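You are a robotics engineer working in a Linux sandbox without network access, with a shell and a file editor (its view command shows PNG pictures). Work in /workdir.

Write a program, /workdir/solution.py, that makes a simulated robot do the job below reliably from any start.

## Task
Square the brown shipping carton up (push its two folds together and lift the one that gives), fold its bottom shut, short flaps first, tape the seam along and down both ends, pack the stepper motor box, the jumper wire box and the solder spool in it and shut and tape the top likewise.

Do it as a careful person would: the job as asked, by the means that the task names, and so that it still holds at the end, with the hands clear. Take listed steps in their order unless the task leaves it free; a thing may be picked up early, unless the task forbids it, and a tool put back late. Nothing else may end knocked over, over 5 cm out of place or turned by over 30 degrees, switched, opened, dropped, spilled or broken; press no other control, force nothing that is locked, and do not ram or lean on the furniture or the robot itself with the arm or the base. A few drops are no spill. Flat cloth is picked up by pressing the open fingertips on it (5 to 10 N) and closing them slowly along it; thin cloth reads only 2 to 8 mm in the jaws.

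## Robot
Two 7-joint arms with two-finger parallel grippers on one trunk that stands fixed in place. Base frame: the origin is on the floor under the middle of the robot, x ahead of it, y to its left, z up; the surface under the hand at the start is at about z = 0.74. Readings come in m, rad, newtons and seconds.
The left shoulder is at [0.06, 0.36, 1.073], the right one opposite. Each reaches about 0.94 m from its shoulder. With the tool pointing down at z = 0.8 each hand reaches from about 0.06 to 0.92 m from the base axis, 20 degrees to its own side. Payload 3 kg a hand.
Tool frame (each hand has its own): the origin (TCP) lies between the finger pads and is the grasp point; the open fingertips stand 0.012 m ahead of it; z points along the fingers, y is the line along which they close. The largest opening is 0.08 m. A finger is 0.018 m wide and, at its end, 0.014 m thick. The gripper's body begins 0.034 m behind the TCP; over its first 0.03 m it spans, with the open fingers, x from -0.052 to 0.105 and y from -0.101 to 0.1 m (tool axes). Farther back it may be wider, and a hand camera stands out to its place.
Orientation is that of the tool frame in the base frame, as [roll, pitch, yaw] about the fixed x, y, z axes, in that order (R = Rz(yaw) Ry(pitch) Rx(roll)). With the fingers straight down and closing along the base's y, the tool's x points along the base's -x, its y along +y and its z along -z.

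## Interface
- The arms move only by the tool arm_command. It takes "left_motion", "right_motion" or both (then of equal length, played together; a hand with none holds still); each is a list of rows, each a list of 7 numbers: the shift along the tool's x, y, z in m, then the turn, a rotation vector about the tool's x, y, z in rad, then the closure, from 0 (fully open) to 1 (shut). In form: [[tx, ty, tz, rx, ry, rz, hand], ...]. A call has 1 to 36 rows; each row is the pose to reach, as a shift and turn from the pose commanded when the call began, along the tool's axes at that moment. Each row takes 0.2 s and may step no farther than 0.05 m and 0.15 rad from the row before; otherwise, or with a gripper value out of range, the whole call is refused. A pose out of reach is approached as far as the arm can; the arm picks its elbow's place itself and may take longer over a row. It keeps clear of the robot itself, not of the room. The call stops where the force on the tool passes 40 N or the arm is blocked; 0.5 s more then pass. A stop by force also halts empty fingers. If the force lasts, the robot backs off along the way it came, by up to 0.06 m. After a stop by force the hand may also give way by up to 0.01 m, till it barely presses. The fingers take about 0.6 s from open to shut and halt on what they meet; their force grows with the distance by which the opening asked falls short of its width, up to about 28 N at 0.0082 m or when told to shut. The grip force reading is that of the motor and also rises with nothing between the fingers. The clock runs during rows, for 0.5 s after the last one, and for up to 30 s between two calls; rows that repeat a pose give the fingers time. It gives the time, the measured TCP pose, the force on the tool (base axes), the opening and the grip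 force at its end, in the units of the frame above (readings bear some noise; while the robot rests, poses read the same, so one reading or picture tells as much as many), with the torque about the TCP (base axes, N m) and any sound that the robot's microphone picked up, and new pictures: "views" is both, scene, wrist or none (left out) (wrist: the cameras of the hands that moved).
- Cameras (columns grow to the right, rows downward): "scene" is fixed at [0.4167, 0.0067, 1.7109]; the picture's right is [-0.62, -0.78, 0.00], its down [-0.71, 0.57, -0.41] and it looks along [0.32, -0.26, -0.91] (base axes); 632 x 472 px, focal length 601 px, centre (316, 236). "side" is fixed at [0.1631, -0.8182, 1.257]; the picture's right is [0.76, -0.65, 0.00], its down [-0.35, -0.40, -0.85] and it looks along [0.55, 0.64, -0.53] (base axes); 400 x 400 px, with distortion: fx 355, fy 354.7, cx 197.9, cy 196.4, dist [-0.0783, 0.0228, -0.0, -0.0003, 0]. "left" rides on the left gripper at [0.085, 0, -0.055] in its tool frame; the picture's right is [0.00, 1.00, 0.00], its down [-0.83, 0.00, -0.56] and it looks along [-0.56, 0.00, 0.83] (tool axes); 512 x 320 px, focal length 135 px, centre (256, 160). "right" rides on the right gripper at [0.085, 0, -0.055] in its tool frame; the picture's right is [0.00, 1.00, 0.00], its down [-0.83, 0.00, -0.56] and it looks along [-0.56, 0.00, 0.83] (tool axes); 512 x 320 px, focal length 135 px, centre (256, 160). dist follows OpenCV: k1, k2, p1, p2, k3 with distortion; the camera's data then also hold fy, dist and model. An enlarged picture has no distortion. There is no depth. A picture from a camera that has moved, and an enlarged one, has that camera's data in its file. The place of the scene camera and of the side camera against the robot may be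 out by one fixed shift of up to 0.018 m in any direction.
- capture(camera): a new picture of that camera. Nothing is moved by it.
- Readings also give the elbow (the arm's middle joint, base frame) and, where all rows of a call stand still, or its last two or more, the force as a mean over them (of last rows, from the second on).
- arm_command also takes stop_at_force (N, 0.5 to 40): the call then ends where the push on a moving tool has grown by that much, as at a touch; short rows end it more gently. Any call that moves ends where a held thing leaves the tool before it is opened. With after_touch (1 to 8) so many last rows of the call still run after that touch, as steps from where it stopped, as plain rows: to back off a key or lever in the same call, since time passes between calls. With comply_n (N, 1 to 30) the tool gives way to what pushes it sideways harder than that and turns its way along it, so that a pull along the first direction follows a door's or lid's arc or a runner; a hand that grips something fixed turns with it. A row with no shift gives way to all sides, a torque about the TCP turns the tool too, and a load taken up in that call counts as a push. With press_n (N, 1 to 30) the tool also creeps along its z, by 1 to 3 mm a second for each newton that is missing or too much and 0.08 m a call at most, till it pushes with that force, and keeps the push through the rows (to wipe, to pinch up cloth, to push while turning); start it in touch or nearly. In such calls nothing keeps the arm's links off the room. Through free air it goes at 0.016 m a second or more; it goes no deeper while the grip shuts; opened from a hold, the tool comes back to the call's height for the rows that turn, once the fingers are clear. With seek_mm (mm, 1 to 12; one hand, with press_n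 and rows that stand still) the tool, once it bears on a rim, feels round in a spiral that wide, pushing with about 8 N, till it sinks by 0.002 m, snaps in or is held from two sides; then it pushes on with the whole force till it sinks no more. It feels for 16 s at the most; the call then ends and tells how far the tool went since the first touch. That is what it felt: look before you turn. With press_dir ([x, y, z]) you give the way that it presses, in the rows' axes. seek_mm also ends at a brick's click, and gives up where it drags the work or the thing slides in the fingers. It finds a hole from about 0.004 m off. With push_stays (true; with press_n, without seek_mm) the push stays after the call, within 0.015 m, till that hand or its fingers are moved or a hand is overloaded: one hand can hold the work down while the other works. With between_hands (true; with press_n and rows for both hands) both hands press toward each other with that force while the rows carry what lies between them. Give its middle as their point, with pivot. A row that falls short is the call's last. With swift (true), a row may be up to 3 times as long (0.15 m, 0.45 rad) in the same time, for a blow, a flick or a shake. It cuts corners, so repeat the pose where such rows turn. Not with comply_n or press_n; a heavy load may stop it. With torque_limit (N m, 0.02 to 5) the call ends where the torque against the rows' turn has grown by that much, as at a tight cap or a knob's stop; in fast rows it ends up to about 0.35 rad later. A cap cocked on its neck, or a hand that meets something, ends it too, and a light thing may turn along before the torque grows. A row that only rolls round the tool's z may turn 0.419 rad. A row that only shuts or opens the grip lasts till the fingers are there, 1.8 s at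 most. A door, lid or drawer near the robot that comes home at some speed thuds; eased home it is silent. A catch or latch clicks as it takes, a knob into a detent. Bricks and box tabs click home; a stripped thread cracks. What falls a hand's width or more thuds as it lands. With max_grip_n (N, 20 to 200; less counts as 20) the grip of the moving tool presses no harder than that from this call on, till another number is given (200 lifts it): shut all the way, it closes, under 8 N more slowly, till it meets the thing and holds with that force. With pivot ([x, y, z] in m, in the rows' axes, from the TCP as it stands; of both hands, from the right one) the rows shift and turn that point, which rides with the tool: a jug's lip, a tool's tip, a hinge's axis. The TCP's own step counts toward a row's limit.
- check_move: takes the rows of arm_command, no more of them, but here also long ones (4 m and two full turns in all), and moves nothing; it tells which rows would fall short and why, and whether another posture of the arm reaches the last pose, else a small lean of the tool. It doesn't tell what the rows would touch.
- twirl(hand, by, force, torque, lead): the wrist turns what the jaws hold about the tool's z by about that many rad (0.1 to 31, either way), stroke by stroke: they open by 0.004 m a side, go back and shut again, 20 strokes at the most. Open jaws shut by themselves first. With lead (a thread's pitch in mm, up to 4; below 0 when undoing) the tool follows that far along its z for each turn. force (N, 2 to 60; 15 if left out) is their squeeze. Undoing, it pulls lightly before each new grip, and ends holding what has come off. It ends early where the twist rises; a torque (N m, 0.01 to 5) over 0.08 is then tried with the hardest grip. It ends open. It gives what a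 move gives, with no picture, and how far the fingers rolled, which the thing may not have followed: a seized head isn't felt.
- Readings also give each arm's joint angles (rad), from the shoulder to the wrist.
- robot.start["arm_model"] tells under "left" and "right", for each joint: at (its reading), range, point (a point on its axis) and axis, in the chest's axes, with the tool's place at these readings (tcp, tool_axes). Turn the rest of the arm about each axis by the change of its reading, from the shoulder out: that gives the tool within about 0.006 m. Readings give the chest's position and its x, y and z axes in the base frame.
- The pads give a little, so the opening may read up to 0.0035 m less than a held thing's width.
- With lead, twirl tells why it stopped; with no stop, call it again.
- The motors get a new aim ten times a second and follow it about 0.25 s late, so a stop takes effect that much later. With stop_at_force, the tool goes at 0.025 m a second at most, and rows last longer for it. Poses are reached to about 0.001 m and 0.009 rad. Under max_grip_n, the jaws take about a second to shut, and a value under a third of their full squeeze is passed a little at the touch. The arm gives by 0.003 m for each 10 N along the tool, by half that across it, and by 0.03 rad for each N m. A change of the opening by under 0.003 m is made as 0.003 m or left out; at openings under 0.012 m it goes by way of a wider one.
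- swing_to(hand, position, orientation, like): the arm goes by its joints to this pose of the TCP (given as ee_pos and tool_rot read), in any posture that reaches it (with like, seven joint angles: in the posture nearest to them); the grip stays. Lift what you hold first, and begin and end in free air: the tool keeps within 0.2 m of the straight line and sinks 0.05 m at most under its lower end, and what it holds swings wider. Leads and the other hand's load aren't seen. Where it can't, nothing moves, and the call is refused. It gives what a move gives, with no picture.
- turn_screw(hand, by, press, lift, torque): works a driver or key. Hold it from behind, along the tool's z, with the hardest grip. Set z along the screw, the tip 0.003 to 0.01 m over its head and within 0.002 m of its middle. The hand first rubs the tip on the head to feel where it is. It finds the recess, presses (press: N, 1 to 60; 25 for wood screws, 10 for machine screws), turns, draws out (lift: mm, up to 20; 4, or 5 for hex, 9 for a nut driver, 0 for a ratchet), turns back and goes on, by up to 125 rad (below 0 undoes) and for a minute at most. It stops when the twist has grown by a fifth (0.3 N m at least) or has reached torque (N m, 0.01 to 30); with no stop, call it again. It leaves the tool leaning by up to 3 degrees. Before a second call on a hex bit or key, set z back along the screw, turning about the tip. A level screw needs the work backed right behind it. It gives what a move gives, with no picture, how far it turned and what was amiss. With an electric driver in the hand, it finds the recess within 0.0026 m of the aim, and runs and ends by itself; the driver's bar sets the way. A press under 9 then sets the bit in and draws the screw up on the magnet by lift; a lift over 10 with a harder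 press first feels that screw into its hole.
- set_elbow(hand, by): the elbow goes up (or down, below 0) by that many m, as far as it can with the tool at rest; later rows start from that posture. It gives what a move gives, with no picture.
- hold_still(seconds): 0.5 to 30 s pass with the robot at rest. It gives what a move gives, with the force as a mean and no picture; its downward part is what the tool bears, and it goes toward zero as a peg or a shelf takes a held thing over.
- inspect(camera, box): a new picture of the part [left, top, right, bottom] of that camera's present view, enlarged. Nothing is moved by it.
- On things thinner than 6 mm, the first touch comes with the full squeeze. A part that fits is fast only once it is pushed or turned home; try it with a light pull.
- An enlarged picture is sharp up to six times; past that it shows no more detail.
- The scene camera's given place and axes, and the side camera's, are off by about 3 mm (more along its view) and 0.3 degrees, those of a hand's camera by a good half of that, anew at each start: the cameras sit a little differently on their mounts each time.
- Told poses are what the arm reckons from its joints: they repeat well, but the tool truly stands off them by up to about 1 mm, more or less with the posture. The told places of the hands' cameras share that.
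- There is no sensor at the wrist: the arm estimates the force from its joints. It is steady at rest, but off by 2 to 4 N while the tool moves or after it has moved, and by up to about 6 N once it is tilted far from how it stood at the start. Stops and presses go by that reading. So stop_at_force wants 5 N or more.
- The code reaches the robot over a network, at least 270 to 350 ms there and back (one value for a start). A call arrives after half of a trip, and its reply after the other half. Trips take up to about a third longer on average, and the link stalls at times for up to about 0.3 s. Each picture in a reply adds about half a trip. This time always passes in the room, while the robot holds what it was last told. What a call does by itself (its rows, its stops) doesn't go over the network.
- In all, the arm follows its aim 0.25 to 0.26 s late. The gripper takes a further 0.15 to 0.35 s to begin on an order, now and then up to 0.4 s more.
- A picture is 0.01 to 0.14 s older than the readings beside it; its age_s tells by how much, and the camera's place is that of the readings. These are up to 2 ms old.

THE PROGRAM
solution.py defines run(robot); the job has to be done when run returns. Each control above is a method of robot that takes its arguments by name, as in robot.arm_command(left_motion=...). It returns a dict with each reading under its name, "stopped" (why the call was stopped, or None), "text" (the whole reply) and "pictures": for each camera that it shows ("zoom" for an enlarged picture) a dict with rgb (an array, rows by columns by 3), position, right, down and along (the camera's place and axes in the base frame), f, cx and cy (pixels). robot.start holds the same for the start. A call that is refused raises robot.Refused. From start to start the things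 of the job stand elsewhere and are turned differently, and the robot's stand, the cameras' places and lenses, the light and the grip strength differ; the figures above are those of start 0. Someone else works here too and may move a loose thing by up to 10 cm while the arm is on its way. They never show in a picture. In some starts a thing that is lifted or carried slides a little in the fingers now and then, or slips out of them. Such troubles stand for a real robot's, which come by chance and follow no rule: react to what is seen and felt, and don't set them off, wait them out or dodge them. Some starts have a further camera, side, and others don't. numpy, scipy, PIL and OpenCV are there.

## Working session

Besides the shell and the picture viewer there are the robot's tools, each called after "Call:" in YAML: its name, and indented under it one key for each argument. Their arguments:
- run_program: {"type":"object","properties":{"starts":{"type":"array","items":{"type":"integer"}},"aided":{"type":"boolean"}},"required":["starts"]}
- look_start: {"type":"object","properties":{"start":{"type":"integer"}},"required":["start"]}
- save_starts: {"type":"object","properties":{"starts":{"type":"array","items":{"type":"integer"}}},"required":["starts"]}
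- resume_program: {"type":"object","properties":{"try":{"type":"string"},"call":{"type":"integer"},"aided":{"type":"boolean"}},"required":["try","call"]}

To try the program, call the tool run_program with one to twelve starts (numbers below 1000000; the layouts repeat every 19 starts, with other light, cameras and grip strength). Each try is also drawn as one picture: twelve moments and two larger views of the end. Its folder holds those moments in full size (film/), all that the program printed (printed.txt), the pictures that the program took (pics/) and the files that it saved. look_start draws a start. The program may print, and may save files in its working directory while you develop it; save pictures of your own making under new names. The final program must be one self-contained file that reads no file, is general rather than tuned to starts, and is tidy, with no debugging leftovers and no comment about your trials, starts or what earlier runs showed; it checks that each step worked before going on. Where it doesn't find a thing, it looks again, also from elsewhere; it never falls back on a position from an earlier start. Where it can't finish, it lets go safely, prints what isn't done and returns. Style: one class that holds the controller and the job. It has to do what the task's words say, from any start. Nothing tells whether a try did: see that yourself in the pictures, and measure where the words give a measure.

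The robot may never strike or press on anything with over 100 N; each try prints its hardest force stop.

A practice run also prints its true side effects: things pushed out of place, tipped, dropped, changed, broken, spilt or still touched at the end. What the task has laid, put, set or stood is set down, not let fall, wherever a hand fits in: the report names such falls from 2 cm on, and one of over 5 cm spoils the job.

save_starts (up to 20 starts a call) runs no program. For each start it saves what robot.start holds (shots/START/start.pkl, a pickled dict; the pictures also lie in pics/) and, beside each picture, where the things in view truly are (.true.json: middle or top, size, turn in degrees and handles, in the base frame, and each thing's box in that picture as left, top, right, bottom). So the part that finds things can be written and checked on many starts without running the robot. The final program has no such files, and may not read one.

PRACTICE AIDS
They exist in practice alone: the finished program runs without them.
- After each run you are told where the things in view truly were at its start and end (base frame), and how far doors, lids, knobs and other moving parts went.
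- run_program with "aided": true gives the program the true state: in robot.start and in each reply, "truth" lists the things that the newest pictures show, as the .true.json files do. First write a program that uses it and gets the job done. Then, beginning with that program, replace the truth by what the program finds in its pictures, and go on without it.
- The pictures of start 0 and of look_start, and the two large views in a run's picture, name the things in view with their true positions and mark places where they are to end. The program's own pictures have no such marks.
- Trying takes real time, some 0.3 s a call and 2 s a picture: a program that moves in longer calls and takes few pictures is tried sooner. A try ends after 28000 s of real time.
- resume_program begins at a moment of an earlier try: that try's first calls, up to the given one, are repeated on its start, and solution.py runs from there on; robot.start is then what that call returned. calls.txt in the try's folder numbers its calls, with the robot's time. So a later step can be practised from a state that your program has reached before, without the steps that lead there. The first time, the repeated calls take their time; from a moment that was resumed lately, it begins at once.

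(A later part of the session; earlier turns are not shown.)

```bash
cd /workdir; grep -E "PEEK|fold_short" runs/052_start1/log.txt | sed -E 's/(bbf|fbf|bw|lw|rw|lbf|rbf):[0-9]+ //g; s/ gap0.0//g' | cut -c1-100 | grep -E "PEEK|[1-9]\]" | head -30; sed -n '/== 12/,$p' runs/052_start1/log.txt | grep -E "^   [ms]|run_tape|heard|==|!!" | cut -c1-130
```

```text
#365 t609 fold_short_f |l e[0,0,0] F[2,-1,-1] |r e[0,0,0] F[0,-1,0]
#370 t615 fold_short_f |l e[-2,-2,3] F[0,-6,4] |r e[2,1,3] F[1,0,5]
#371 t619 fold_short_f |l e[-2,-2,3] F[0,-4,2] |r e[2,0,3] F[3,2,2]
   PEEK 373  btf:-56 ftf:-56 ltf:154 rtf:157 c inside:[0.581, -0.04, 0.748] y22.0
#374 t623 fold_short_f |l e[0,0,0] F[2,-1,-2] |r e[0,0,0] F[0,0,-1]
   PEEK 378  btf:-56 ftf:-56 ltf:87 rtf:89 c inside:[0.581, -0.04, 0.748] y22.0
#382 t639 fold_short_f |l e[0,0,0] F[2,-3,-1] |r e[-1,0,0] F[1,-1,-1]
#386 t642 fold_short_f |l e[0,0,0] F[3,-3,-2] |r e[-1,0,0] F[0,0,0]
#387 t646 fold_short_f |l e[0,0,1] F[1,-2,2] |r e[0,0,0] F[-1,0,2]
#388 t649 fold_short_f |l e[0,-1,2] F[-1,-2,4] |r e[1,0,2] F[3,1,2]
   PEEK 390  btf:-56 ftf:-56 ltf:156 rtf:160 c inside:[0.581, -0.04, 0.748] y22.0
#391 t668 fold_short_f |l e[0,0,0] F[2,-2,-2] |r e[0,0,-1] F[0,0,-1]
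   PEEK 395  btf:-56 ftf:-56 ltf:95 rtf:98 c inside:[0.58, -0.039, 0.748] y23.0
#399 t682 fold_short_f |l e[0,0,0] F[1,-2,-1] |r e[0,0,0] F[1,-2,0]
#403 t686 fold_short_f |l e[0,0,1] F[3,-2,-1] |r e[0,0,1] F[0,0,-1]
#404 t689 fold_short_f |l e[-1,0,0] F[3,-2,-1] |r e[0,-1,0] F[0,-1,0]
#405 t692 fold_short_f |l e[-2,-1,1] F[-1,-3,1] |r e[1,1,0] F[3,0,0]
   PEEK 407  btf:-56 ftf:-56 ltf:160 rtf:164 c inside:[0.58, -0.04, 0.748] y23.0
#408 t697 fold_short_f |l e[0,0,0] F[2,-3,-2] |r e[0,0,0] F[0,-1,-1]
   PEEK 412  btf:-56 ftf:-56 ltf:96 rtf:99 c inside:[0.58, -0.04, 0.748] y23.0
== 12 fold the top's long flaps @412 t705
   m415 loca slr q87 (0.582,-0.040,23,-0,167,-56) d0 standing err(2,-0,0.2) T btf:-56 bw:90 ftf:-56 ltf:96 rtf:99
   m419 conf slr q86 (0.581,-0.041,23,-0,167,-56) d2 standing err(0,-1,0.2) T btf:-56 bw:90 ftf:-56 ltf:96 rtf:99
   m429 loca slr q92 (0.582,-0.040,23,-0,100,36) d0 standing err(2,-0,-0.2) T btf:36 bw:90 ftf:36 ltf:96 rtf:99
== 13 tape the top @429 t729
   m432 loca slr q93 (0.582,-0.040,23,-0,101,36) d0 standing err(1,-0,-0.0) T btf:36 bw:90 ftf:36 ltf:96 rtf:99
   m436 conf slr q90 (0.582,-0.040,23,-0,101,36) d1 standing err(2,0,-0.0) T btf:36 bw:90 ftf:36 ltf:96 rtf:99
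   m439 loca r q92 (0.550,-0.621,13) d1 tape gun
   m441 loca r q92 (0.550,-0.622,12) d1 tape gun err(1,-0,0.4)
#447 t761 run_tape |r e[-1,1,0] F[0,2,-4] gap22.1
#448 t765 run_tape |r e[1,0,1] F[8,4,-5] gap22.3 heard: rip, snap, rip, rip
#449 t769 run_tape |r e[-1,1,3] F[2,1,4] gap22.1 heard: rip, rip
#450 t770 run_tape |r e[-1,1,2] F[2,1,4] gap22.1
#451 t774 run_tape |l e[0,1,1] F[1,-3,-2]
#452 t775 run_tape |l e[0,0,6] F[-3,-2,12]
#453 t781 run_tape |r e[0,0,2] F[2,2,4] gap21.9 heard: rip, rip, rip, rip
#454 t785 run_tape |r e[-3,0,-1] F[-5,0,-2] gap22.3 heard: rip, rip, snap, rip
#455 t787 run_tape |r e[-2,-1,0] F[-5,-1,-1] gap22.3 heard: snap
#456 t791 run_tape |r e[-1,0,0] F[2,2,-5] gap22.1
#457 t793 run_tape |l e[0,0,0] F[1,-4,-4]
   m467 loca slr q97 (0.583,-0.040,23,-0,94,98) d1 standing err(2,-0,0.0) T btf:91 bw:90 ftf:91 ltf:96 rtf:99
   heard rsnaprrrrrrrrrrsnaprsnap
== DONE 467
```

View /workdir/runs/052_start1/film.png

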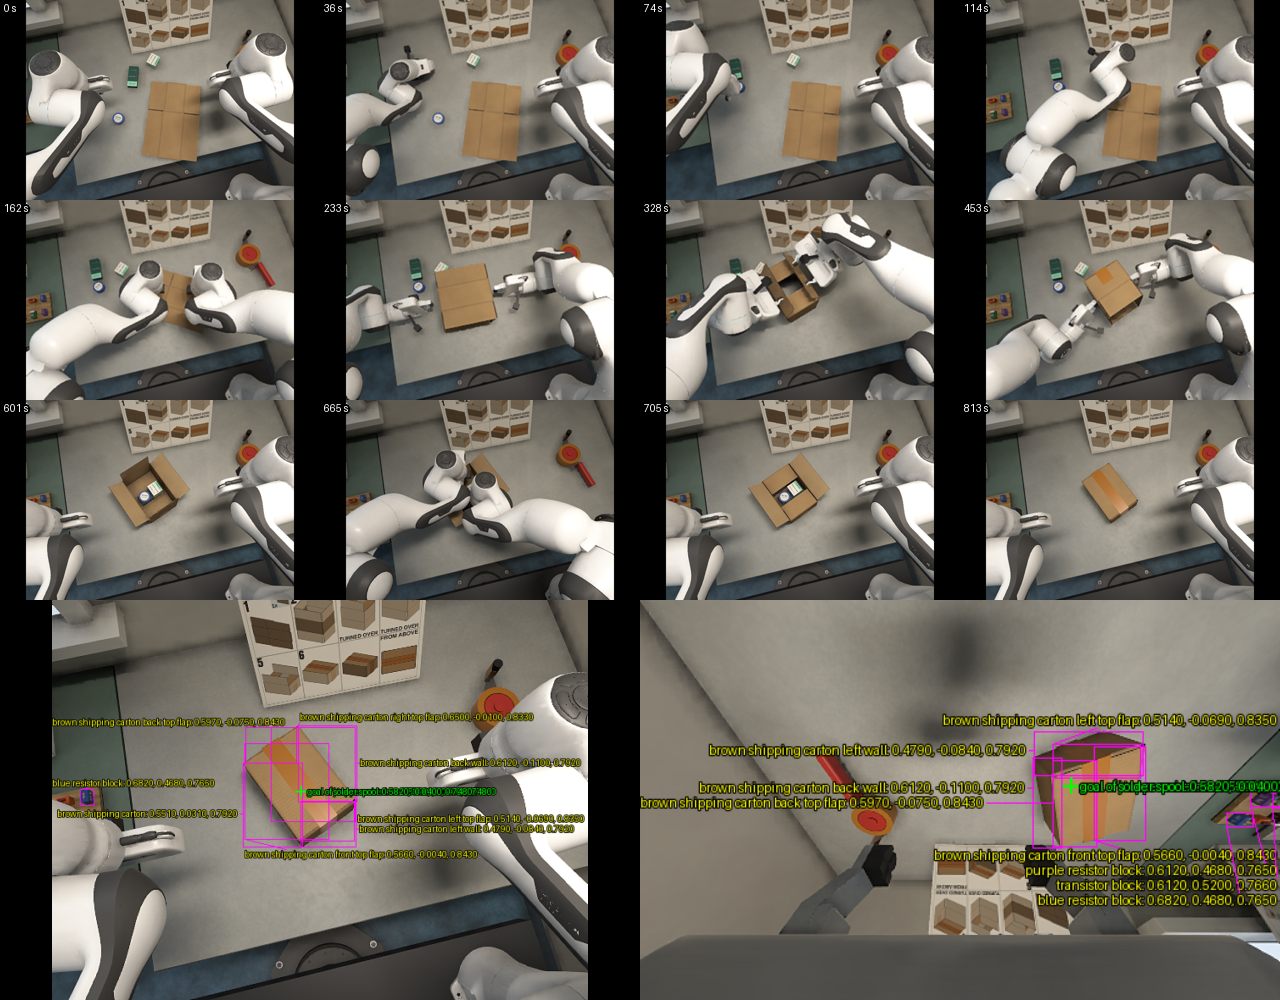

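```bash
cd /workdir; ls; wc -l src/*.py; cat src/0_head.py src/1_sight.py
```

```text
__pycache__
dev
pics
runs
shots
solution.py
src
start0
tmp
  166 src/0_head.py
  151 src/1_sight.py
  128 src/2_control.py
  159 src/3_vision.py
  235 src/4_steps.py
  156 src/5_items.py
  158 src/6_job.py
 1153 total
"""Square up a flat shipping carton, tape its bottom, pack three things in it and tape its top."""
from contextlib import suppress
from functools import partial
from itertools import product

import cv2
import numpy as np
from scipy.optimize import minimize
from scipy.spatial.transform import Rotation

X, Y, Z = np.eye(3)
TABLE = 0.74
SIDES = {'left': 1, 'right': -1}
CAMERAS = ('scene', *SIDES)

# The carton, measured between the middles of its walls (m).
LENGTH, WIDTH, HEIGHT, FLAP, CARD = 0.223, 0.153, 0.101, 0.075, 0.003
FLAT_LENGTH, FLAT_WIDTH = 0.37, 0.25
RIM_BOTTOM_UP, RIM_UPRIGHT = TABLE + 0.177, TABLE + 0.103      # height of the long flaps' creases
SPREAD = -55.0                                                  # their angle when they have been bent outwards

# The tape gun lying on its side: origin in the handle's middle, x towards the roller.
GUN_GRIP = np.array([0.055, 0.0, 0.0])
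GUN_ROLL = np.array([0.125, 0.029, 0.0])
GUN_ROLLER = np.array([0.235, -0.0305, 0.0])
GUN_WAY = np.array([0.5, -0.52, 0.96])                          # where the hand has room to turn it
GUN_HEIGHT, ROLLER_RADIUS, TAPE_TAIL = 0.029, 0.012, 0.058

# The things to pack: size along the jaws, between them and upwards; the turn that leaves them alike.
JUMPER, SPOOL, STEPPER = 'jumper wire box', 'solder spool', 'stepper motor box'
GUN, FLAT, ON_END = 'tape gun', 'flat carton', 'carton on its end'
SIZES = {JUMPER: (0.105, 0.048, 0.030), SPOOL: (0.054, 0.054, 0.030), STEPPER: (0.050, 0.056, 0.048)}
SYMMETRY = {JUMPER: 180, SPOOL: 15, STEPPER: 90}
SURE = {JUMPER: 0.7, SPOOL: 0.45, STEPPER: 0.62, GUN: 0.7}         # the likeness from which a thing counts as seen
# They are stacked in the carton's middle, the only part that a hand can reach down into:
# place across the carton, height of what they stand on, lean of the hand.
STACK = {JUMPER: (0.008, 0.0035, 25), SPOOL: (0.034, 0.0335, 27), STEPPER: (-0.027, 0.0335, 4)}
GRIP_DEPTH, CARRY_HEIGHT, LEANS = 0.006, TABLE + 0.245, (25, 15, 0, 35)
PARKING = {JUMPER: (0.78, 0.2), SPOOL: (0.68, 0.205), STEPPER: (0.74, 0.06)}

# The hand, and where both arms work well together.
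TIP, FINGER_WIDTH, FINGER_THICKNESS, OPENING = 0.012, 0.018, 0.014, 0.08
HAND = np.array([(0, side * y, z, radius) for side in (1, -1) for y, z, radius in (     # as balls, in its own axes
    (0.047, 0.004, 0.01), (0.053, -0.016, 0.013), (0.088, -0.048, 0.015),
    (0.075, -0.062, 0.029), (0.045, -0.062, 0.029), (0.015, -0.062, 0.029))]
    + [(-0.038, 0, -0.06, 0.016), (0.087, 0.02, -0.055, 0.022), (0.087, -0.02, -0.055, 0.022)]
    + [(0, 0, z, 0.05) for z in (-0.12, -0.16, -0.2, -0.24)])
SHOULDER, ARM, WRIST, WRIST_OFFSET = np.array([0.06, 0.36, 1.073]), 0.719, 0.207, 0.088
CAMERA_PITCH = 34.0
STIFFNESS = 2700.0                                              # N per m that the arm gives
TURNING_PLACE, FLAT_PLACE = np.array([0.55, -0.15, TABLE]), np.array([0.555, -0.085, TABLE])
STATION, STATION_YAW = np.array([0.58, -0.04, TABLE]), 22.0
OPEN_CARTON = STATION, STATION_YAW, (0.23, 0.28, 0.175)
BACKDROP_X, BACKDROP_Y = 0.8, 0.15                              # the instruction card leans beyond this corner
HOME = {'left': np.array([0.45, 0.25, 1.08]), 'right': np.array([0.45, -0.33, 1.08])}
LOOKOUTS = {'left': [(0.45, 0.25, 1.08), (0.62, 0.1, 1.1), (0.33, 0.36, 1.12)],
            'right': [(0.45, -0.33, 1.08), (0.5, -0.56, 1.05), (0.33, -0.42, 1.12)]}
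POSTURE = {'left': [-0.1, -0.45, -0.1, 2.5, 0.0, 1.1, -0.2], 'right': [0.0, -0.5, 0.05, 2.5, 0.0, 1.1, 0.05]}


def unit(vector):
    return np.asarray(vector, float) / np.linalg.norm(vector)


def rot(axis, degrees):
    return cv2.Rodrigues(unit(axis) * np.radians(degrees))[0]


def sin(degrees):
    return np.sin(np.radians(degrees))


def cos(degrees):
    return np.cos(np.radians(degrees))


def wrap(degrees, period=360.0):
    """The same angle, within half a period of zero."""
    return (degrees + period / 2) % period - period / 2


def frame(z, x):
    """The tool's axes with the fingers along z and the camera towards x."""
    z = unit(z)
    x = unit(x - z * np.dot(x, z))
    return np.column_stack([x, np.cross(z, x), z])


def down(yaw, lean=0.0):
    """Fingers down; at yaw 0 the camera is on the robot's side. A lean raises the camera."""
    return rot(Z, yaw) @ frame(-Z, -X) @ rot(Y, lean)


def touching(point, normal, axes, closure):
    """Where the TCP is when the foremost fingertip corner touches a face at this point."""
    half = OPENING * (1 - closure) / 2 + FINGER_THICKNESS
    x, y = -(axes.T @ normal)[:2]
    corner = [FINGER_WIDTH / 2 * np.clip(x / 0.1, -1, 1), half * np.clip(y / 0.1, -1, 1), TIP]
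    return point - axes @ corner


def hand_yaw(hand, yaw):
    """The same yaw, counted within the range over which this wrist turns."""
    middle = -70 * SIDES[hand]
    return middle + wrap(yaw - middle)


def distance(points, box):
    """From points to a box that stands on the table: (place, yaw, (length, width, height))."""
    place, yaw, size = box
    outside = abs((points - place) @ rot(Z, yaw)) - np.array(size) * [0.5, 0.5, 1]
    return np.linalg.norm(np.maximum(outside, 0), axis=-1) + np.minimum(outside.max(axis=-1), 0)


def outline(name, places, yaw):
    """Points on the footprint of a thing at each of these places."""
    points = np.array(list(product((-0.5, 0, 0.5), (-0.5, 0, 0.5), [0]))) * SIZES[name]
    return places[..., None, :] + (points if name == SPOOL else points @ rot(Z, -yaw))


def grip_height(name):
    return Z * (SIZES[name][2] - GRIP_DEPTH)


def hand_clearance(tcp, axes, boxes):
    balls = np.asarray(tcp)[..., None, :] + HAND[:, :3] @ axes.T
    return np.min([distance(balls, box) - HAND[:, 3] for box in boxes], axis=(0, -1))


def ease(hand, tcp, yaw, lean, boxes, caution=1.0):
    """How much room and reach an arm has to spare in a pose, up to a comfortable amount; negative if none."""
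    axes, shoulder = down(yaw, lean), SHOULDER * [1, SIDES[hand], 1]
    wrist = tcp - axes[:, 2] * WRIST
    inward = (shoulder - wrist) @ axes[:, :2] @ axes[:, :2].T
    wrist = wrist + inward * WRIST_OFFSET / np.linalg.norm(inward, axis=-1, keepdims=True)
    forearm = np.min([distance(wrist + (shoulder + Z * 0.1 - wrist) * part, box) for box in boxes for part in (0, 0.1, 0.2)], axis=0)
    balls = tcp[..., None, :] + HAND[:, :3] @ axes.T
    depth = np.where(balls[..., 1] - HAND[:, 3] < BACKDROP_Y, balls[..., 0] + HAND[:, 3] - (balls[..., 2] - TABLE) / 2, 0)
    free_to = np.maximum(BACKDROP_X, np.where(tcp[..., 1] < BACKDROP_Y + 0.02, tcp[..., 0] + 0.045, 0))
    winding = np.full_like(free_to, min((150 - abs(wrap(yaw + 70 * SIDES[hand]))) / 1000, 0.025))
    return np.minimum.reduce([ARM - np.linalg.norm(wrist - shoulder, axis=-1) - 0.008, forearm - 0.06, winding,
                              2 * hand_clearance(tcp, axes, boxes) - 0.004, (free_to - depth.max(axis=-1)) * caution])


def flat_path(centre, angle):
    """The flat carton's poses on its way into place: drawn clear, turned, then pushed in."""
    turn = wrap(90 - angle)
    if abs(turn) < 8 and np.linalg.norm(centre - FLAT_PLACE) < 0.03:
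        return [(centre, angle), (FLAT_PLACE, angle + turn)]
    turned = [(TURNING_PLACE, angle + np.clip(turn, -80, 80) * part) for part in np.linspace(0, 1, 13)]
    return ([(place, angle) for place in np.linspace(centre, TURNING_PLACE, 4)[:-1]] + turned
            + [(FLAT_PLACE, angle + turn)] * int(abs(turn) <= 80))


def gun_pose(centre, yaw, rim, along, height, tilt, aside=0.0, slant=0.0):
    """The hand's pose that brings the hanging gun's roller to a point, given from the middle of the carton's top."""
    held = rot(Z, yaw) @ np.column_stack([-Z, X, -Y]) @ rot(Z, tilt)
    roller = centre + rot(Z, yaw) @ np.array([along, aside, rim - TABLE + CARD / 2 + height])
    return roller + held @ (GUN_GRIP - GUN_ROLLER), held @ down(0) @ rot(Y, -slant)


def paced(speed, *pairs):
    """Waypoints of both hands, to be reached at this speed."""
    return [[(*pose, None, None)[:3] + (speed,) for pose in pair] for pair in pairs]


def block(xs, ys, zs):
    return np.array(list(product(xs, ys, zs)), float)


def disc(x, y, z, radius):
    return np.array([(x + radius * cos(angle), y + radius * sin(angle), z) for angle in range(0, 360, 15)])


def placed(layers, x, y, yaw, height=0.0):
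    """A model is a list of layers, each a colour and the convex parts that show it. This puts one on the table."""
    axes = rot(Z, yaw)
    return [(colour, [part @ axes.T + (x, y, TABLE + height) for part in parts]) for colour, parts in layers]


LOOKS = {
    JUMPER: [('dark green', [block((-0.0525, 0.0525), (-0.024, 0.024), (0, 0.03))]),
             ('mint', [block((-0.0525, -0.0265), (-0.024, 0.024), [0.03])])],
    SPOOL: [('blue', [np.r_[disc(0, 0, 0.03, 0.027)[[k - 1, k]], disc(0, 0, 0.03, 0.02)[[k - 1, k]]] for k in range(24)]),
            ('pale', [disc(0, 0, 0.03, 0.0195)])],
    STEPPER: [('mint', [block((-0.025, -0.012), (-0.028, 0.028), [0.048])]),
              ('pale', [block((-0.025, 0.025), (-0.028, 0.028), [0.048])])],
    FLAT: [('brown', [block((-FLAT_LENGTH / 2, FLAT_LENGTH / 2), (-FLAT_WIDTH / 2, FLAT_WIDTH / 2), (0.002, 0.009))])],
    ON_END: [('brown', [block((-0.126, 0.053), (-0.078, 0.078), (0, 0.226))])],
    GUN: [('red', [block((-0.06, 0.066), (-0.0115, 0.0115), (0.012, 0.044))]), ('red', [disc(0.128, 0.027, 0.055, 0.037)])]}

# From close by the things lie in the hand's shadow, where only their hues tell.
HUES = {name: [(colour, LOOKS[name][0][1])] for name, colour in ((JUMPER, 'dark green'), (SPOOL, 'blue'), (STEPPER, 'green'))}


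def first_steps(name):
    return (0.015, 0.015, 6) if name == FLAT else (0.006, 0.006, 8 * (name != SPOOL))


def lying_carton(x, y, yaw, wall):
    """The carton on its long side, its short walls raised by this angle; x, y are the middle of that side."""
    section = [(end * LENGTH / 2 - up * WIDTH * cos(wall), up * (CARD + WIDTH * abs(sin(wall))))
               for end, up in product((-1, 1), (0, 1))]
    return placed([('brown', [np.array([(u, side * FLAT_WIDTH / 2, z) for u, z in section for side in (-1, 1)])])], x, y, yaw)


def standing_carton(rim, x, y, yaw, skew, short, long):
    """The carton with its upper flaps turned in by these angles."""
    half = np.array([LENGTH, WIDTH]) / 2
    parts = [block((-half[0], half[0]), (-half[1], half[1]), [0])] * (rim == RIM_UPRIGHT)
    for side, (axis, angle, hinge) in product((-1, 1), ((0, short, rim - CARD), (1, long, rim))):
        faces, width = half[axis] + np.array([-CARD, CARD]) / 2, half[1 - axis] + CARD / 2
        wall = block(side * faces, (-width, width), (0, hinge - TABLE))
        flap = np.array([(side * (face - reach * sin(angle)), end * (width - CARD), hinge - TABLE + reach * cos(angle))
                         for face, reach, end in product(faces, (0, FLAP), (-1, 1))])
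        parts += [part[:, [axis, 1 - axis, 2]] for part in (wall, flap)]
    return placed([('brown', [part + np.outer(part[:, 1] * sin(skew), X) for part in parts])], x, y, yaw)


def project(camera, points):
    offset = points - camera['position']
    depth = np.maximum(offset @ camera['along'], 0.005)[..., None]
    return offset @ np.transpose([camera['right'], camera['down']]) / depth * camera['f'] + (camera['cx'], camera['cy'])


def back_project(camera, pixel, height):
    ray = np.array([(pixel[0] - camera['cx']) / camera['f'], (pixel[1] - camera['cy']) / camera['f'], 1])
    ray = ray @ np.array([camera['right'], camera['down'], camera['along']])
    return camera['position'] + ray * (height - camera['position'][2]) / ray[2]


def silhouette(view, parts):
    mask = np.zeros(view['rgb'].shape[:2], np.uint8)
    for part in parts:
        corners = np.clip(project(view, part) - 0.5, -9000, 9000) * 16
        cv2.fillConvexPoly(mask, cv2.convexHull(corners.astype(np.int32)), 1, shift=4)
    return mask


def tints(picture):
    """The logarithms of red to green, of blue to green and of the brightness."""
    light = np.log(cv2.GaussianBlur(picture['rgb'].astype(np.float32), (0, 0), 0.8) + 4)
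    return np.dstack([light[..., 0] - light[..., 1], light[..., 2] - light[..., 1], light.mean(axis=2)])


def colour_cast(picture):
    """The tint in which a camera shows the grey table."""
    points = block(np.arange(0.42, 0.79, 0.01), np.arange(-0.6, 0.24, 0.01), [TABLE])
    pixels = project(picture, points).astype(int)
    pixels = pixels[(pixels >= 0).all(axis=1) & (pixels < picture['rgb'].shape[1::-1]).all(axis=1)]
    samples = tints(picture)[pixels[:, 1], pixels[:, 0]]
    samples = samples[samples[:, 2] > np.median(samples[:, 2]) - 0.8]
    warmth = samples[:, 0] - samples[:, 1]
    return np.median(samples[abs(warmth - np.percentile(warmth, 30)) < 0.08], axis=0) * [1, 1, 0]


def colour_maps(picture, cast, scale):
    """For each colour a map from -1 (not it) to 1; scale is the size of a pixel on the things."""
    red, blue, light = cv2.split(tints(picture) - np.float32(cast))
    coarse = cv2.resize(np.uint8(light * 40), None, fx=scale / 0.006, fy=scale / 0.006, interpolation=cv2.INTER_AREA)
    light -= cv2.resize(cv2.medianBlur(coarse, 27).astype(np.float32) + 0.5, light.shape[::-1]) / 40
    green, pale = (-red - 0.14) / 0.12, (light - 0.13) / 0.12
    mint = np.minimum(green, (light + 0.3) / 0.25)
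    maps = {'brown': np.minimum.reduce([(red - blue - 0.26) / 0.2, (red - 0.02) / 0.1, (0.65 - red) / 0.15]),
            'red': (red + 0.6 * blue - 0.35) / 0.25, 'green': green, 'mint': mint, 'pale': np.maximum(pale, mint),
            'dark green': np.maximum(green, (-light - 0.75) / 0.3), 'blue': (blue - red - 0.25) / 0.2}
    return {colour: cv2.GaussianBlur(np.clip(values, -1, 1), (0, 0), max(0.6, 0.0008 / scale)) for colour, values in maps.items()}


def match(views, layers):
    """The area of the right colour that a model covers in the views, less that of the wrong one."""
    total = 0.0
    for view, (colour, parts) in product(views, layers):
        mask = silhouette(view, parts)
        total += cv2.mean(view[colour], mask)[0] * cv2.countNonZero(mask) * view['scale'] ** 2
    return total


def likeness(views, layers):
    """From 0 to 1, how well a model's layers agree with the patches of their colours, as far as they are in sight."""
    shares = []
    for colour, parts in layers:
        common, union, seen = 0, 1e-6, 0
        for view in views:
            inside = silhouette(view, parts) > 0
            near = cv2.distanceTransform(np.uint8(~inside), cv2.DIST_L2, 3) < 0.2 * np.sqrt(inside.sum())
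            common += np.sum(inside & (view[colour] > 0)) * view['scale'] ** 2
            union += np.sum(inside & (view[colour] < 0) | near & (view[colour] > 0)) * view['scale'] ** 2
            seen = max(seen, np.sum(inside & (view[colour] != 0)) / (np.sum(inside) + 20))
        shares.append(common / union * min(1, seen / 0.35))
    return np.prod(shares) ** (1 / len(shares))


def handle_slant(view, cast):
    """By how much the gun's handle has tipped in the jaws, from where its edges meet; None if by too much to tell."""
    red, middle = colour_maps(view, cast, 0.001)['red'][:175] > 0, int(view['cx'])
    rows = np.flatnonzero(red[:, middle - 8:middle + 8].all(axis=1))
    if len(rows) < 120:
        return None
    planes = []
    for edge in (middle - np.argmin(red[rows, middle::-1], axis=1), middle + np.argmin(red[rows, middle:], axis=1)):
        dx, dy, x, y = cv2.fitLine(np.float32(np.c_[edge, rows]), cv2.DIST_L1, 0, 0.01, 0.01).ravel()
        planes.append(np.cross([dx, dy, 0], [x - view['cx'], y - view['cy'], view['f']]))
    way = np.cross(*planes)
    return np.degrees(np.arctan(way[2] / way[1])) - CAMERA_PITCH


def fit(views, model, guess, steps):
    """The model's parameters that match the views best, sought from a guess; those with no step stay."""
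    guess, steps = np.array(guess, float), np.diag(steps)[np.flatnonzero(steps)]
    for size in (1, 0.3):
        simplex = np.vstack([np.zeros(len(steps)), np.eye(len(steps))]) * size
        guess = guess + minimize(lambda change: -match(views, model(*(guess + change @ steps))), simplex[0], method='Nelder-Mead',
                                 options={'initial_simplex': simplex, 'xatol': 0.03, 'fatol': 1, 'maxfev': 300}).x @ steps
    return guess
```

```bash
cd /workdir; cat src/2_control.py src/3_vision.py
```

```text
class CartonPacker:
    """Controller and job. A waypoint is (position, axes, closure, speed); None or nothing keeps a part."""

    def __init__(self, robot):
        self.robot = robot
        self.reading = robot.start
        self.aim = {hand: self.pose(hand) for hand in SIDES}
        self.closure = {hand: 1 - self.gap(hand) / OPENING for hand in SIDES}
        self.loaded, self.heard = set(), ''
        self.cameras, self.views = {}, []
        self.sought = self.found = self.flat = self.lying = self.carton = self.gun = self.taken = None
        self.items, self.flat_lane = {}, []

    # ------------------------------------------------------------------ controller

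    def call(self, control, **arguments):
        reply = getattr(self.robot, control)(**arguments)
        if 'left_ee_pos' in reply:
            self.reading = reply
        self.heard += ''.join(line for line in reply['text'].split('\n') if line.startswith('heard'))
        return reply

    def pose(self, hand):
        angles = self.reading[hand + '_tool_rot']
        return np.array(self.reading[hand + '_ee_pos']), Rotation.from_euler('xyz', angles).as_matrix()

    def gap(self, hand):
        return self.reading[hand + '_finger_gap']

    def force(self, hand):
        return np.array(self.reading[hand + '_force'])

    def rows(self, paths, speed, turn):
        """Cuts the hands' paths into rows of equal timing."""
        now = {hand: (*self.aim[hand], self.closure[hand]) for hand in paths}
        rows = {hand: [] for hand in paths}
        for index in range(max(map(len, paths.values()))):
            steps, goals = 1, {}
            for hand, path in paths.items():
                given = (*path[min(index, len(path) - 1)], None, None, None)
                goal = tuple(old if new is None else new for old, new in zip(now[hand], given))
                twist = Rotation.from_matrix(now[hand][1].T @ goal[1]).as_rotvec()
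                length = np.linalg.norm(goal[0] - now[hand][0]) / min(0.2 * (given[3] or speed), 0.049)
                steps = max(steps, int(np.ceil(max(length, np.linalg.norm(twist) / min(0.2 * turn, 0.148)) - 0.001)))
                goals[hand] = goal, twist
            for hand, (goal, twist) in goals.items():
                position, axes, _ = now[hand]
                for part in np.arange(1, steps + 1) / steps:
                    turned = axes @ Rotation.from_rotvec(twist * part).as_matrix()
                    rows[hand].append((position + (goal[0] - position) * part, turned, goal[2]))
                now[hand] = goal
        return rows

    def move(self, left=None, right=None, speed=0.24, turn=0.74, may_stop=False, **options):
        """Moves through waypoints. Tells whether it got there; a stop raises unless may_stop."""
        paths = {hand: path if isinstance(path, list) else [path]
                 for hand, path in (('left', left), ('right', right)) if path is not None}
        rows = self.rows(paths, speed, turn)
        for first in range(0, max(map(len, rows.values())), 36):
            motions = {}
            for hand in paths:
                origin, base = self.aim[hand]
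                motions[hand + '_motion'] = [
                    np.r_[base.T @ (position - origin), Rotation.from_matrix(base.T @ axes).as_rotvec(),
                          np.clip(closure, 0, 1)].tolist() for position, axes, closure in rows[hand][first:first + 36]]
            reply = self.call('arm_command', **motions, **options)
            trouble = reply['stopped'] or ('out of reach' in reply['text'] and 'a pose is out of reach')
            for hand in paths:
                position, axes, self.closure[hand] = rows[hand][first:first + 36][-1]
                self.aim[hand] = self.pose(hand) if trouble else (position, axes)
            if trouble and may_stop:
                return False
            if trouble:
                raise RuntimeError(f'a move was cut short ({trouble})')
        return True

    def move_both(self, pairs, **options):
        return self.move([pair[0] for pair in pairs], [pair[1] for pair in pairs], **options)

    def move_hand(self, hand, path, **options):
        return self.move(**{hand: path}, **options)

    def shifted(self, hand, shift):
        return (self.aim[hand][0] + shift,)

    def seize(self, hand, force):
        self.move_hand(hand, [(None, None, 1)] * 2, max_grip_n=force)
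        self.loaded.add(hand)

    def release(self, hand, closure):
        self.loaded.discard(hand)
        self.move_hand(hand, [(None, None, closure)] * 2)

    def holds(self, hand):
        return hand in self.loaded and self.gap(hand) > 0.012

    def carry(self, hand, path):
        """Moves a hand that holds a thing. Tells whether it got there with it."""
        return self.holds(hand) and self.move_hand(hand, path, may_stop=True) and self.holds(hand)

    def swing(self, hand, position, axes, like):
        angles = Rotation.from_matrix(axes).as_euler('xyz')
        reply = self.call('swing_to', hand=hand, position=position.tolist(), orientation=angles.tolist(), like=like)
        self.aim[hand] = self.pose(hand) if reply['stopped'] else (position, axes)
        if reply['stopped']:
            raise RuntimeError(f'a swing was cut short ({reply["stopped"]})')

    def go_home(self, *hands):
        """Takes hands that are in free air back beside the work, in the arms' usual posture."""
        hands = [hand for hand in hands or SIDES if np.linalg.norm(self.aim[hand][0] - HOME[hand]) > 0.005]
        if hands:
            self.move(**{hand: ((self.aim[hand][0] + HOME[hand]) / 2 * (X + Y) + max(self.aim[hand][0][2], 1.03) * Z, None, 0)
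                         for hand in hands})
        for hand in hands:
            self.swing(hand, HOME[hand], down(0), POSTURE[hand])

    def yaw(self, hand):
        closing = self.aim[hand][1] @ Y
        return hand_yaw(hand, np.degrees(np.arctan2(-closing[0], closing[1])))

    def turning(self, hand, position, yaw, lean=0.0, first_lean=0.0, start=None):
        """Waypoints to a pose with the fingers down, turning the way that the wrist allows."""
        start, first, last = self.aim[hand][0] if start is None else start, self.yaw(hand), hand_yaw(hand, yaw)
        parts = np.linspace(0, 1, 2 + int(abs(last - first) / 60))[1:]
        return [(start + (position - start) * part, down(first + (last - first) * part, first_lean + (lean - first_lean) * part))
                for part in parts]

    # ------------------------------------------------------------------ looking

    def learn_cameras(self):
        """Notes each camera's colour cast and how it sits on its hand."""
        for name in CAMERAS:
            picture = self.call('capture', camera=name)['pictures'][name]
            self.cameras[name] = {key: picture[key] for key in ('position', 'right', 'down', 'along', 'f', 'cx', 'cy')}
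            self.cameras[name].update(shift=np.zeros(3), cast=colour_cast(picture), size=picture['rgb'].shape[1::-1],
                                      pose=self.pose(name) if name in SIDES else None)

    def camera(self, name):
        camera = self.cameras[name]
        if name not in SIDES:
            return dict(camera, position=camera['position'] + camera['shift'])
        (then, first), (now, axes) = camera['pose'], self.pose(name)
        turn = axes @ first.T
        return dict(camera, position=now + turn @ (camera['position'] - then),
                    **{key: turn @ camera[key] for key in ('right', 'down', 'along')})

    def robot_parts(self, camera):
        """The parts of the robot that can hide things from this camera."""
        parts = []
        for hand, side in SIDES.items():
            (tcp, axes), half = self.pose(hand), self.gap(hand) / 2
            tool = [np.r_[block((-0.011, 0.011), (way * (half - 0.001), way * (half + 0.016)), [0.013]),
                          block((-0.014, 0.014), (way * (half - 0.001), way * (half + 0.03)), [-0.036])] for way in (1, -1)]
            tool.append(block((-0.05, 0.026), (-0.104, 0.104), (-0.1, -0.034)))
            if hand != camera:
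                tool += [block((0.03, 0.108), (-0.045, 0.045), (-0.08, -0.03)), block((-0.055, 0.055), (-0.055, 0.055), (-0.3, -0.1))]
                joints = tcp - axes[:, 2] * WRIST, self.reading[hand + '_elbow'], SHOULDER * [1, side, 1]
                bulks = [block(*[(-size, size)] * 3) + joint for size, joint in zip((0.07, 0.07, 0.065), joints)]
                bulks.append(block((-0.12, 0.12), (-0.12, 0.12), (-0.05, 0.05)) + joints[0] + unit(joints[1] - joints[0]) * 0.09)
                parts += [np.vstack([bulks[0], bulks[1], bulks[3]]), np.vstack(bulks[1:3])]
            parts += [tcp + part @ axes.T for part in tool]
        eye = self.camera(camera)
        return [part for part in parts if ((part - eye['position']) @ eye['along']).max() > 0.03]

    def view(self, name, screens=(), around=None):
        """A new picture with its colour maps, blank where the robot or the screens hide things; enlarged round given points."""
        camera = self.camera(name)
        if around is None:
            picture, middle = self.call('capture', camera=name)['pictures'][name], STATION
        else:
            pixels, middle = np.clip(project(camera, around), 0, camera['size']), around.mean(axis=0)
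            box = np.r_[pixels.min(axis=0), pixels.max(axis=0)].astype(int)
            if min(box[2:] - box[:2]) < 12:
                return None
            picture = self.call('inspect', camera=name, box=box.tolist())['pictures']['zoom']
        picture = dict(picture, position=picture['position'] + camera['shift'])
        scale = np.clip((middle - camera['position']) @ camera['along'], 0.08, None) / picture['f']
        free = 1 - silhouette(picture, [*self.robot_parts(name), *screens])
        maps = {colour: values * free for colour, values in colour_maps(picture, camera['cast'], scale).items()}
        return dict(picture, scale=scale, free=free, **maps)

    def measure(self, model, guesses, steps, cameras, screens=()):
        """Fits a model that is near one of the guesses to enlarged pictures. Gives its parameters and their likeness."""
        guesses = np.atleast_2d(guesses)
        points = np.vstack([part for guess in guesses for _, parts in model(*guess) for part in parts])
        around = np.vstack([points + corner for corner in block((-0.04, 0.04), (-0.04, 0.04), [0])])
        views = self.views = [view for view in (self.view(name, screens, around) for name in cameras) if view]
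        found = max((fit(views, model, guess, steps) for guess in guesses), key=lambda found: match(views, model(*found)))
        return found, likeness(views, model(*found))

    def search(self, model, rest, steps, camera, screens):
        """Seeks a model all over the table in one camera's picture. Gives its parameters and their likeness."""
        view = self.view(camera, screens)
        colour, parts = model(*STATION[:2], 0, *rest)[0]
        area = cv2.countNonZero(silhouette(view, parts))
        _, _, stats, centres = cv2.connectedComponentsWithStats(np.uint8(view[colour] > 0))
        best = (None, 0)
        for centre in centres[1:][(stats[1:, 4] > area / 8) & (stats[1:, 4] < area * 8)]:
            guesses = []
            for yaw in range(0, 360, 20):
                parts = model(0, 0, yaw, *rest)[0][1]
                for anchor in (parts[0].mean(axis=0), parts[-1].mean(axis=0), np.vstack(parts).mean(axis=0)):
                    guesses.append((*(back_project(view, centre + 0.5, anchor[2]) - anchor)[:2], yaw, *rest))
            guess = max(guesses, key=lambda guess: match([view], model(*guess)))
            if 0.3 < guess[0] < 1.05 and -0.95 < guess[1] < 0.33:
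                found = fit([view], model, guess, steps)
                best = max(best, (found, likeness([view], model(*found))), key=lambda result: result[1])
        return best

    def locate(self, what, model, rest, steps, cameras, guesses=None, screens=()):
        """A model's parameters, measured near the guesses, else sought all over the table and from other places too."""
        self.sought, enough = model, SURE.get(what, 0.8)
        if guesses is not None:
            self.found, sure = self.measure(model, guesses, steps, cameras, screens)
            if sure > enough:
                return self.found
        hands = [name for name in cameras if name in SIDES]
        for places in zip(*(LOOKOUTS[hand] for hand in hands)):
            self.go_home(*hands)
            self.move(**{hand: (np.array(place),) for hand, place in zip(hands, places)})
            for camera in ('scene', *hands):
                rough, sure = self.search(model, rest, steps, camera, screens)
                if sure > enough:
                    self.found, sure = self.measure(model, rough, steps, cameras, screens)
                    if sure > enough:
                        return self.found
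        raise LookupError(f'the {what} is not to be seen')

    def find(self, name, cameras, near=None, screens=()):
        """The (place, yaw) of a thing that lies on the table."""
        x, y, yaw = self.locate(name, partial(placed, LOOKS[name]), (), first_steps(name), cameras,
                                near and (*near[0][:2], near[1]), screens)
        return np.array([x, y, TABLE]), yaw

    def find_flat(self, near=None):
        """The flat carton's centre and the way from its raised fold to the other, told by the slots between its flaps."""
        def slot(angle):
            points = block(np.arange(0.02, 0.05, 0.001), np.r_[-0.115:-0.06:0.005, 0.065:0.12:0.005], [0.008])
            depth = 0
            for view in self.views:
                pixels = np.float32(project(view, centre + points @ rot(Z, -angle)) - 0.5).reshape(30, -1, 2)
                in_sight = cv2.remap(view['free'], pixels, None, cv2.INTER_NEAREST).all(axis=0)
                if in_sight.sum() > 4:
                    profile = np.median(cv2.remap(tints(view)[..., 2], pixels, None, cv2.INTER_LINEAR)[:, in_sight], axis=1)
                    depth += min(np.median(profile[:6]), np.median(profile[-6:])) - profile.min()
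            return depth

        centre, yaw = self.find(FLAT, tuple(SIDES), near)
        return centre, 90 + wrap(max((yaw, yaw + 180), key=slot) - 90)

    def align_scene_camera(self, centre, angle):
        """Corrects the scene camera's place by the flat carton, as the hands' cameras have measured it."""
        found, sure = self.measure(partial(placed, LOOKS[FLAT]), (*centre[:2], angle), first_steps(FLAT), ['scene'])
        shift = self.cameras['scene']['shift'] + np.r_[centre[:2] - found[:2], 0]
        if sure > 0.8 and np.linalg.norm(shift) < 0.03:
            self.cameras['scene']['shift'] = shift

    def find_lying(self):
        """Measures the carton on its side. Gives the middle of that side, its angle and that of the short walls."""
        x, y, angle, wall = self.lying = self.locate('carton', lying_carton, (80,), (0.01, 0.01, 4, 10), CAMERAS, self.lying)
        if abs(wrap(angle - 90)) > 90:
            angle, wall = angle + 180, 180 - wall
        return np.array([x, y, TABLE]), 90 + wrap(angle - 90), wall

    def find_standing(self, rim, *flaps):
        """Measures the standing carton, whose flaps should be at one of these (short, long) angles.

        Gives its centre, its yaw, its skew and the two angles.
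        """
        guesses = [(*self.carton[0][:2], self.carton[1], 0, *angles) for angles in flaps]
        x, y, yaw, *angles = self.locate('carton', partial(standing_carton, rim), guesses[0][3:],
                                         (0.008, 0.008, 4, 4, 15, 15), CAMERAS, guesses)
        self.carton = np.array([x, y, TABLE]), self.carton[1] + wrap(yaw - self.carton[1], 180)
        return *self.carton, *angles

    def expect(self, name, place, yaw):
        self.sought, self.found = partial(placed, HUES.get(name, LOOKS[name])), np.r_[place[:2], yaw]

    def confirm(self, cameras=CAMERAS):
        """With hands about to touch the thing that was found last, makes sure that it is still there."""
        steps = np.r_[0.006, 0.006, np.zeros(len(self.found) - 2)]
        found, sure = self.measure(self.sought, self.found, steps, cameras)
        better = sure - likeness(self.views, self.sought(*self.found))
        if sure < 0.5 or np.linalg.norm(found - self.found) > 0.01 and better > 0.03:
            raise RuntimeError('the thing has been moved')
```

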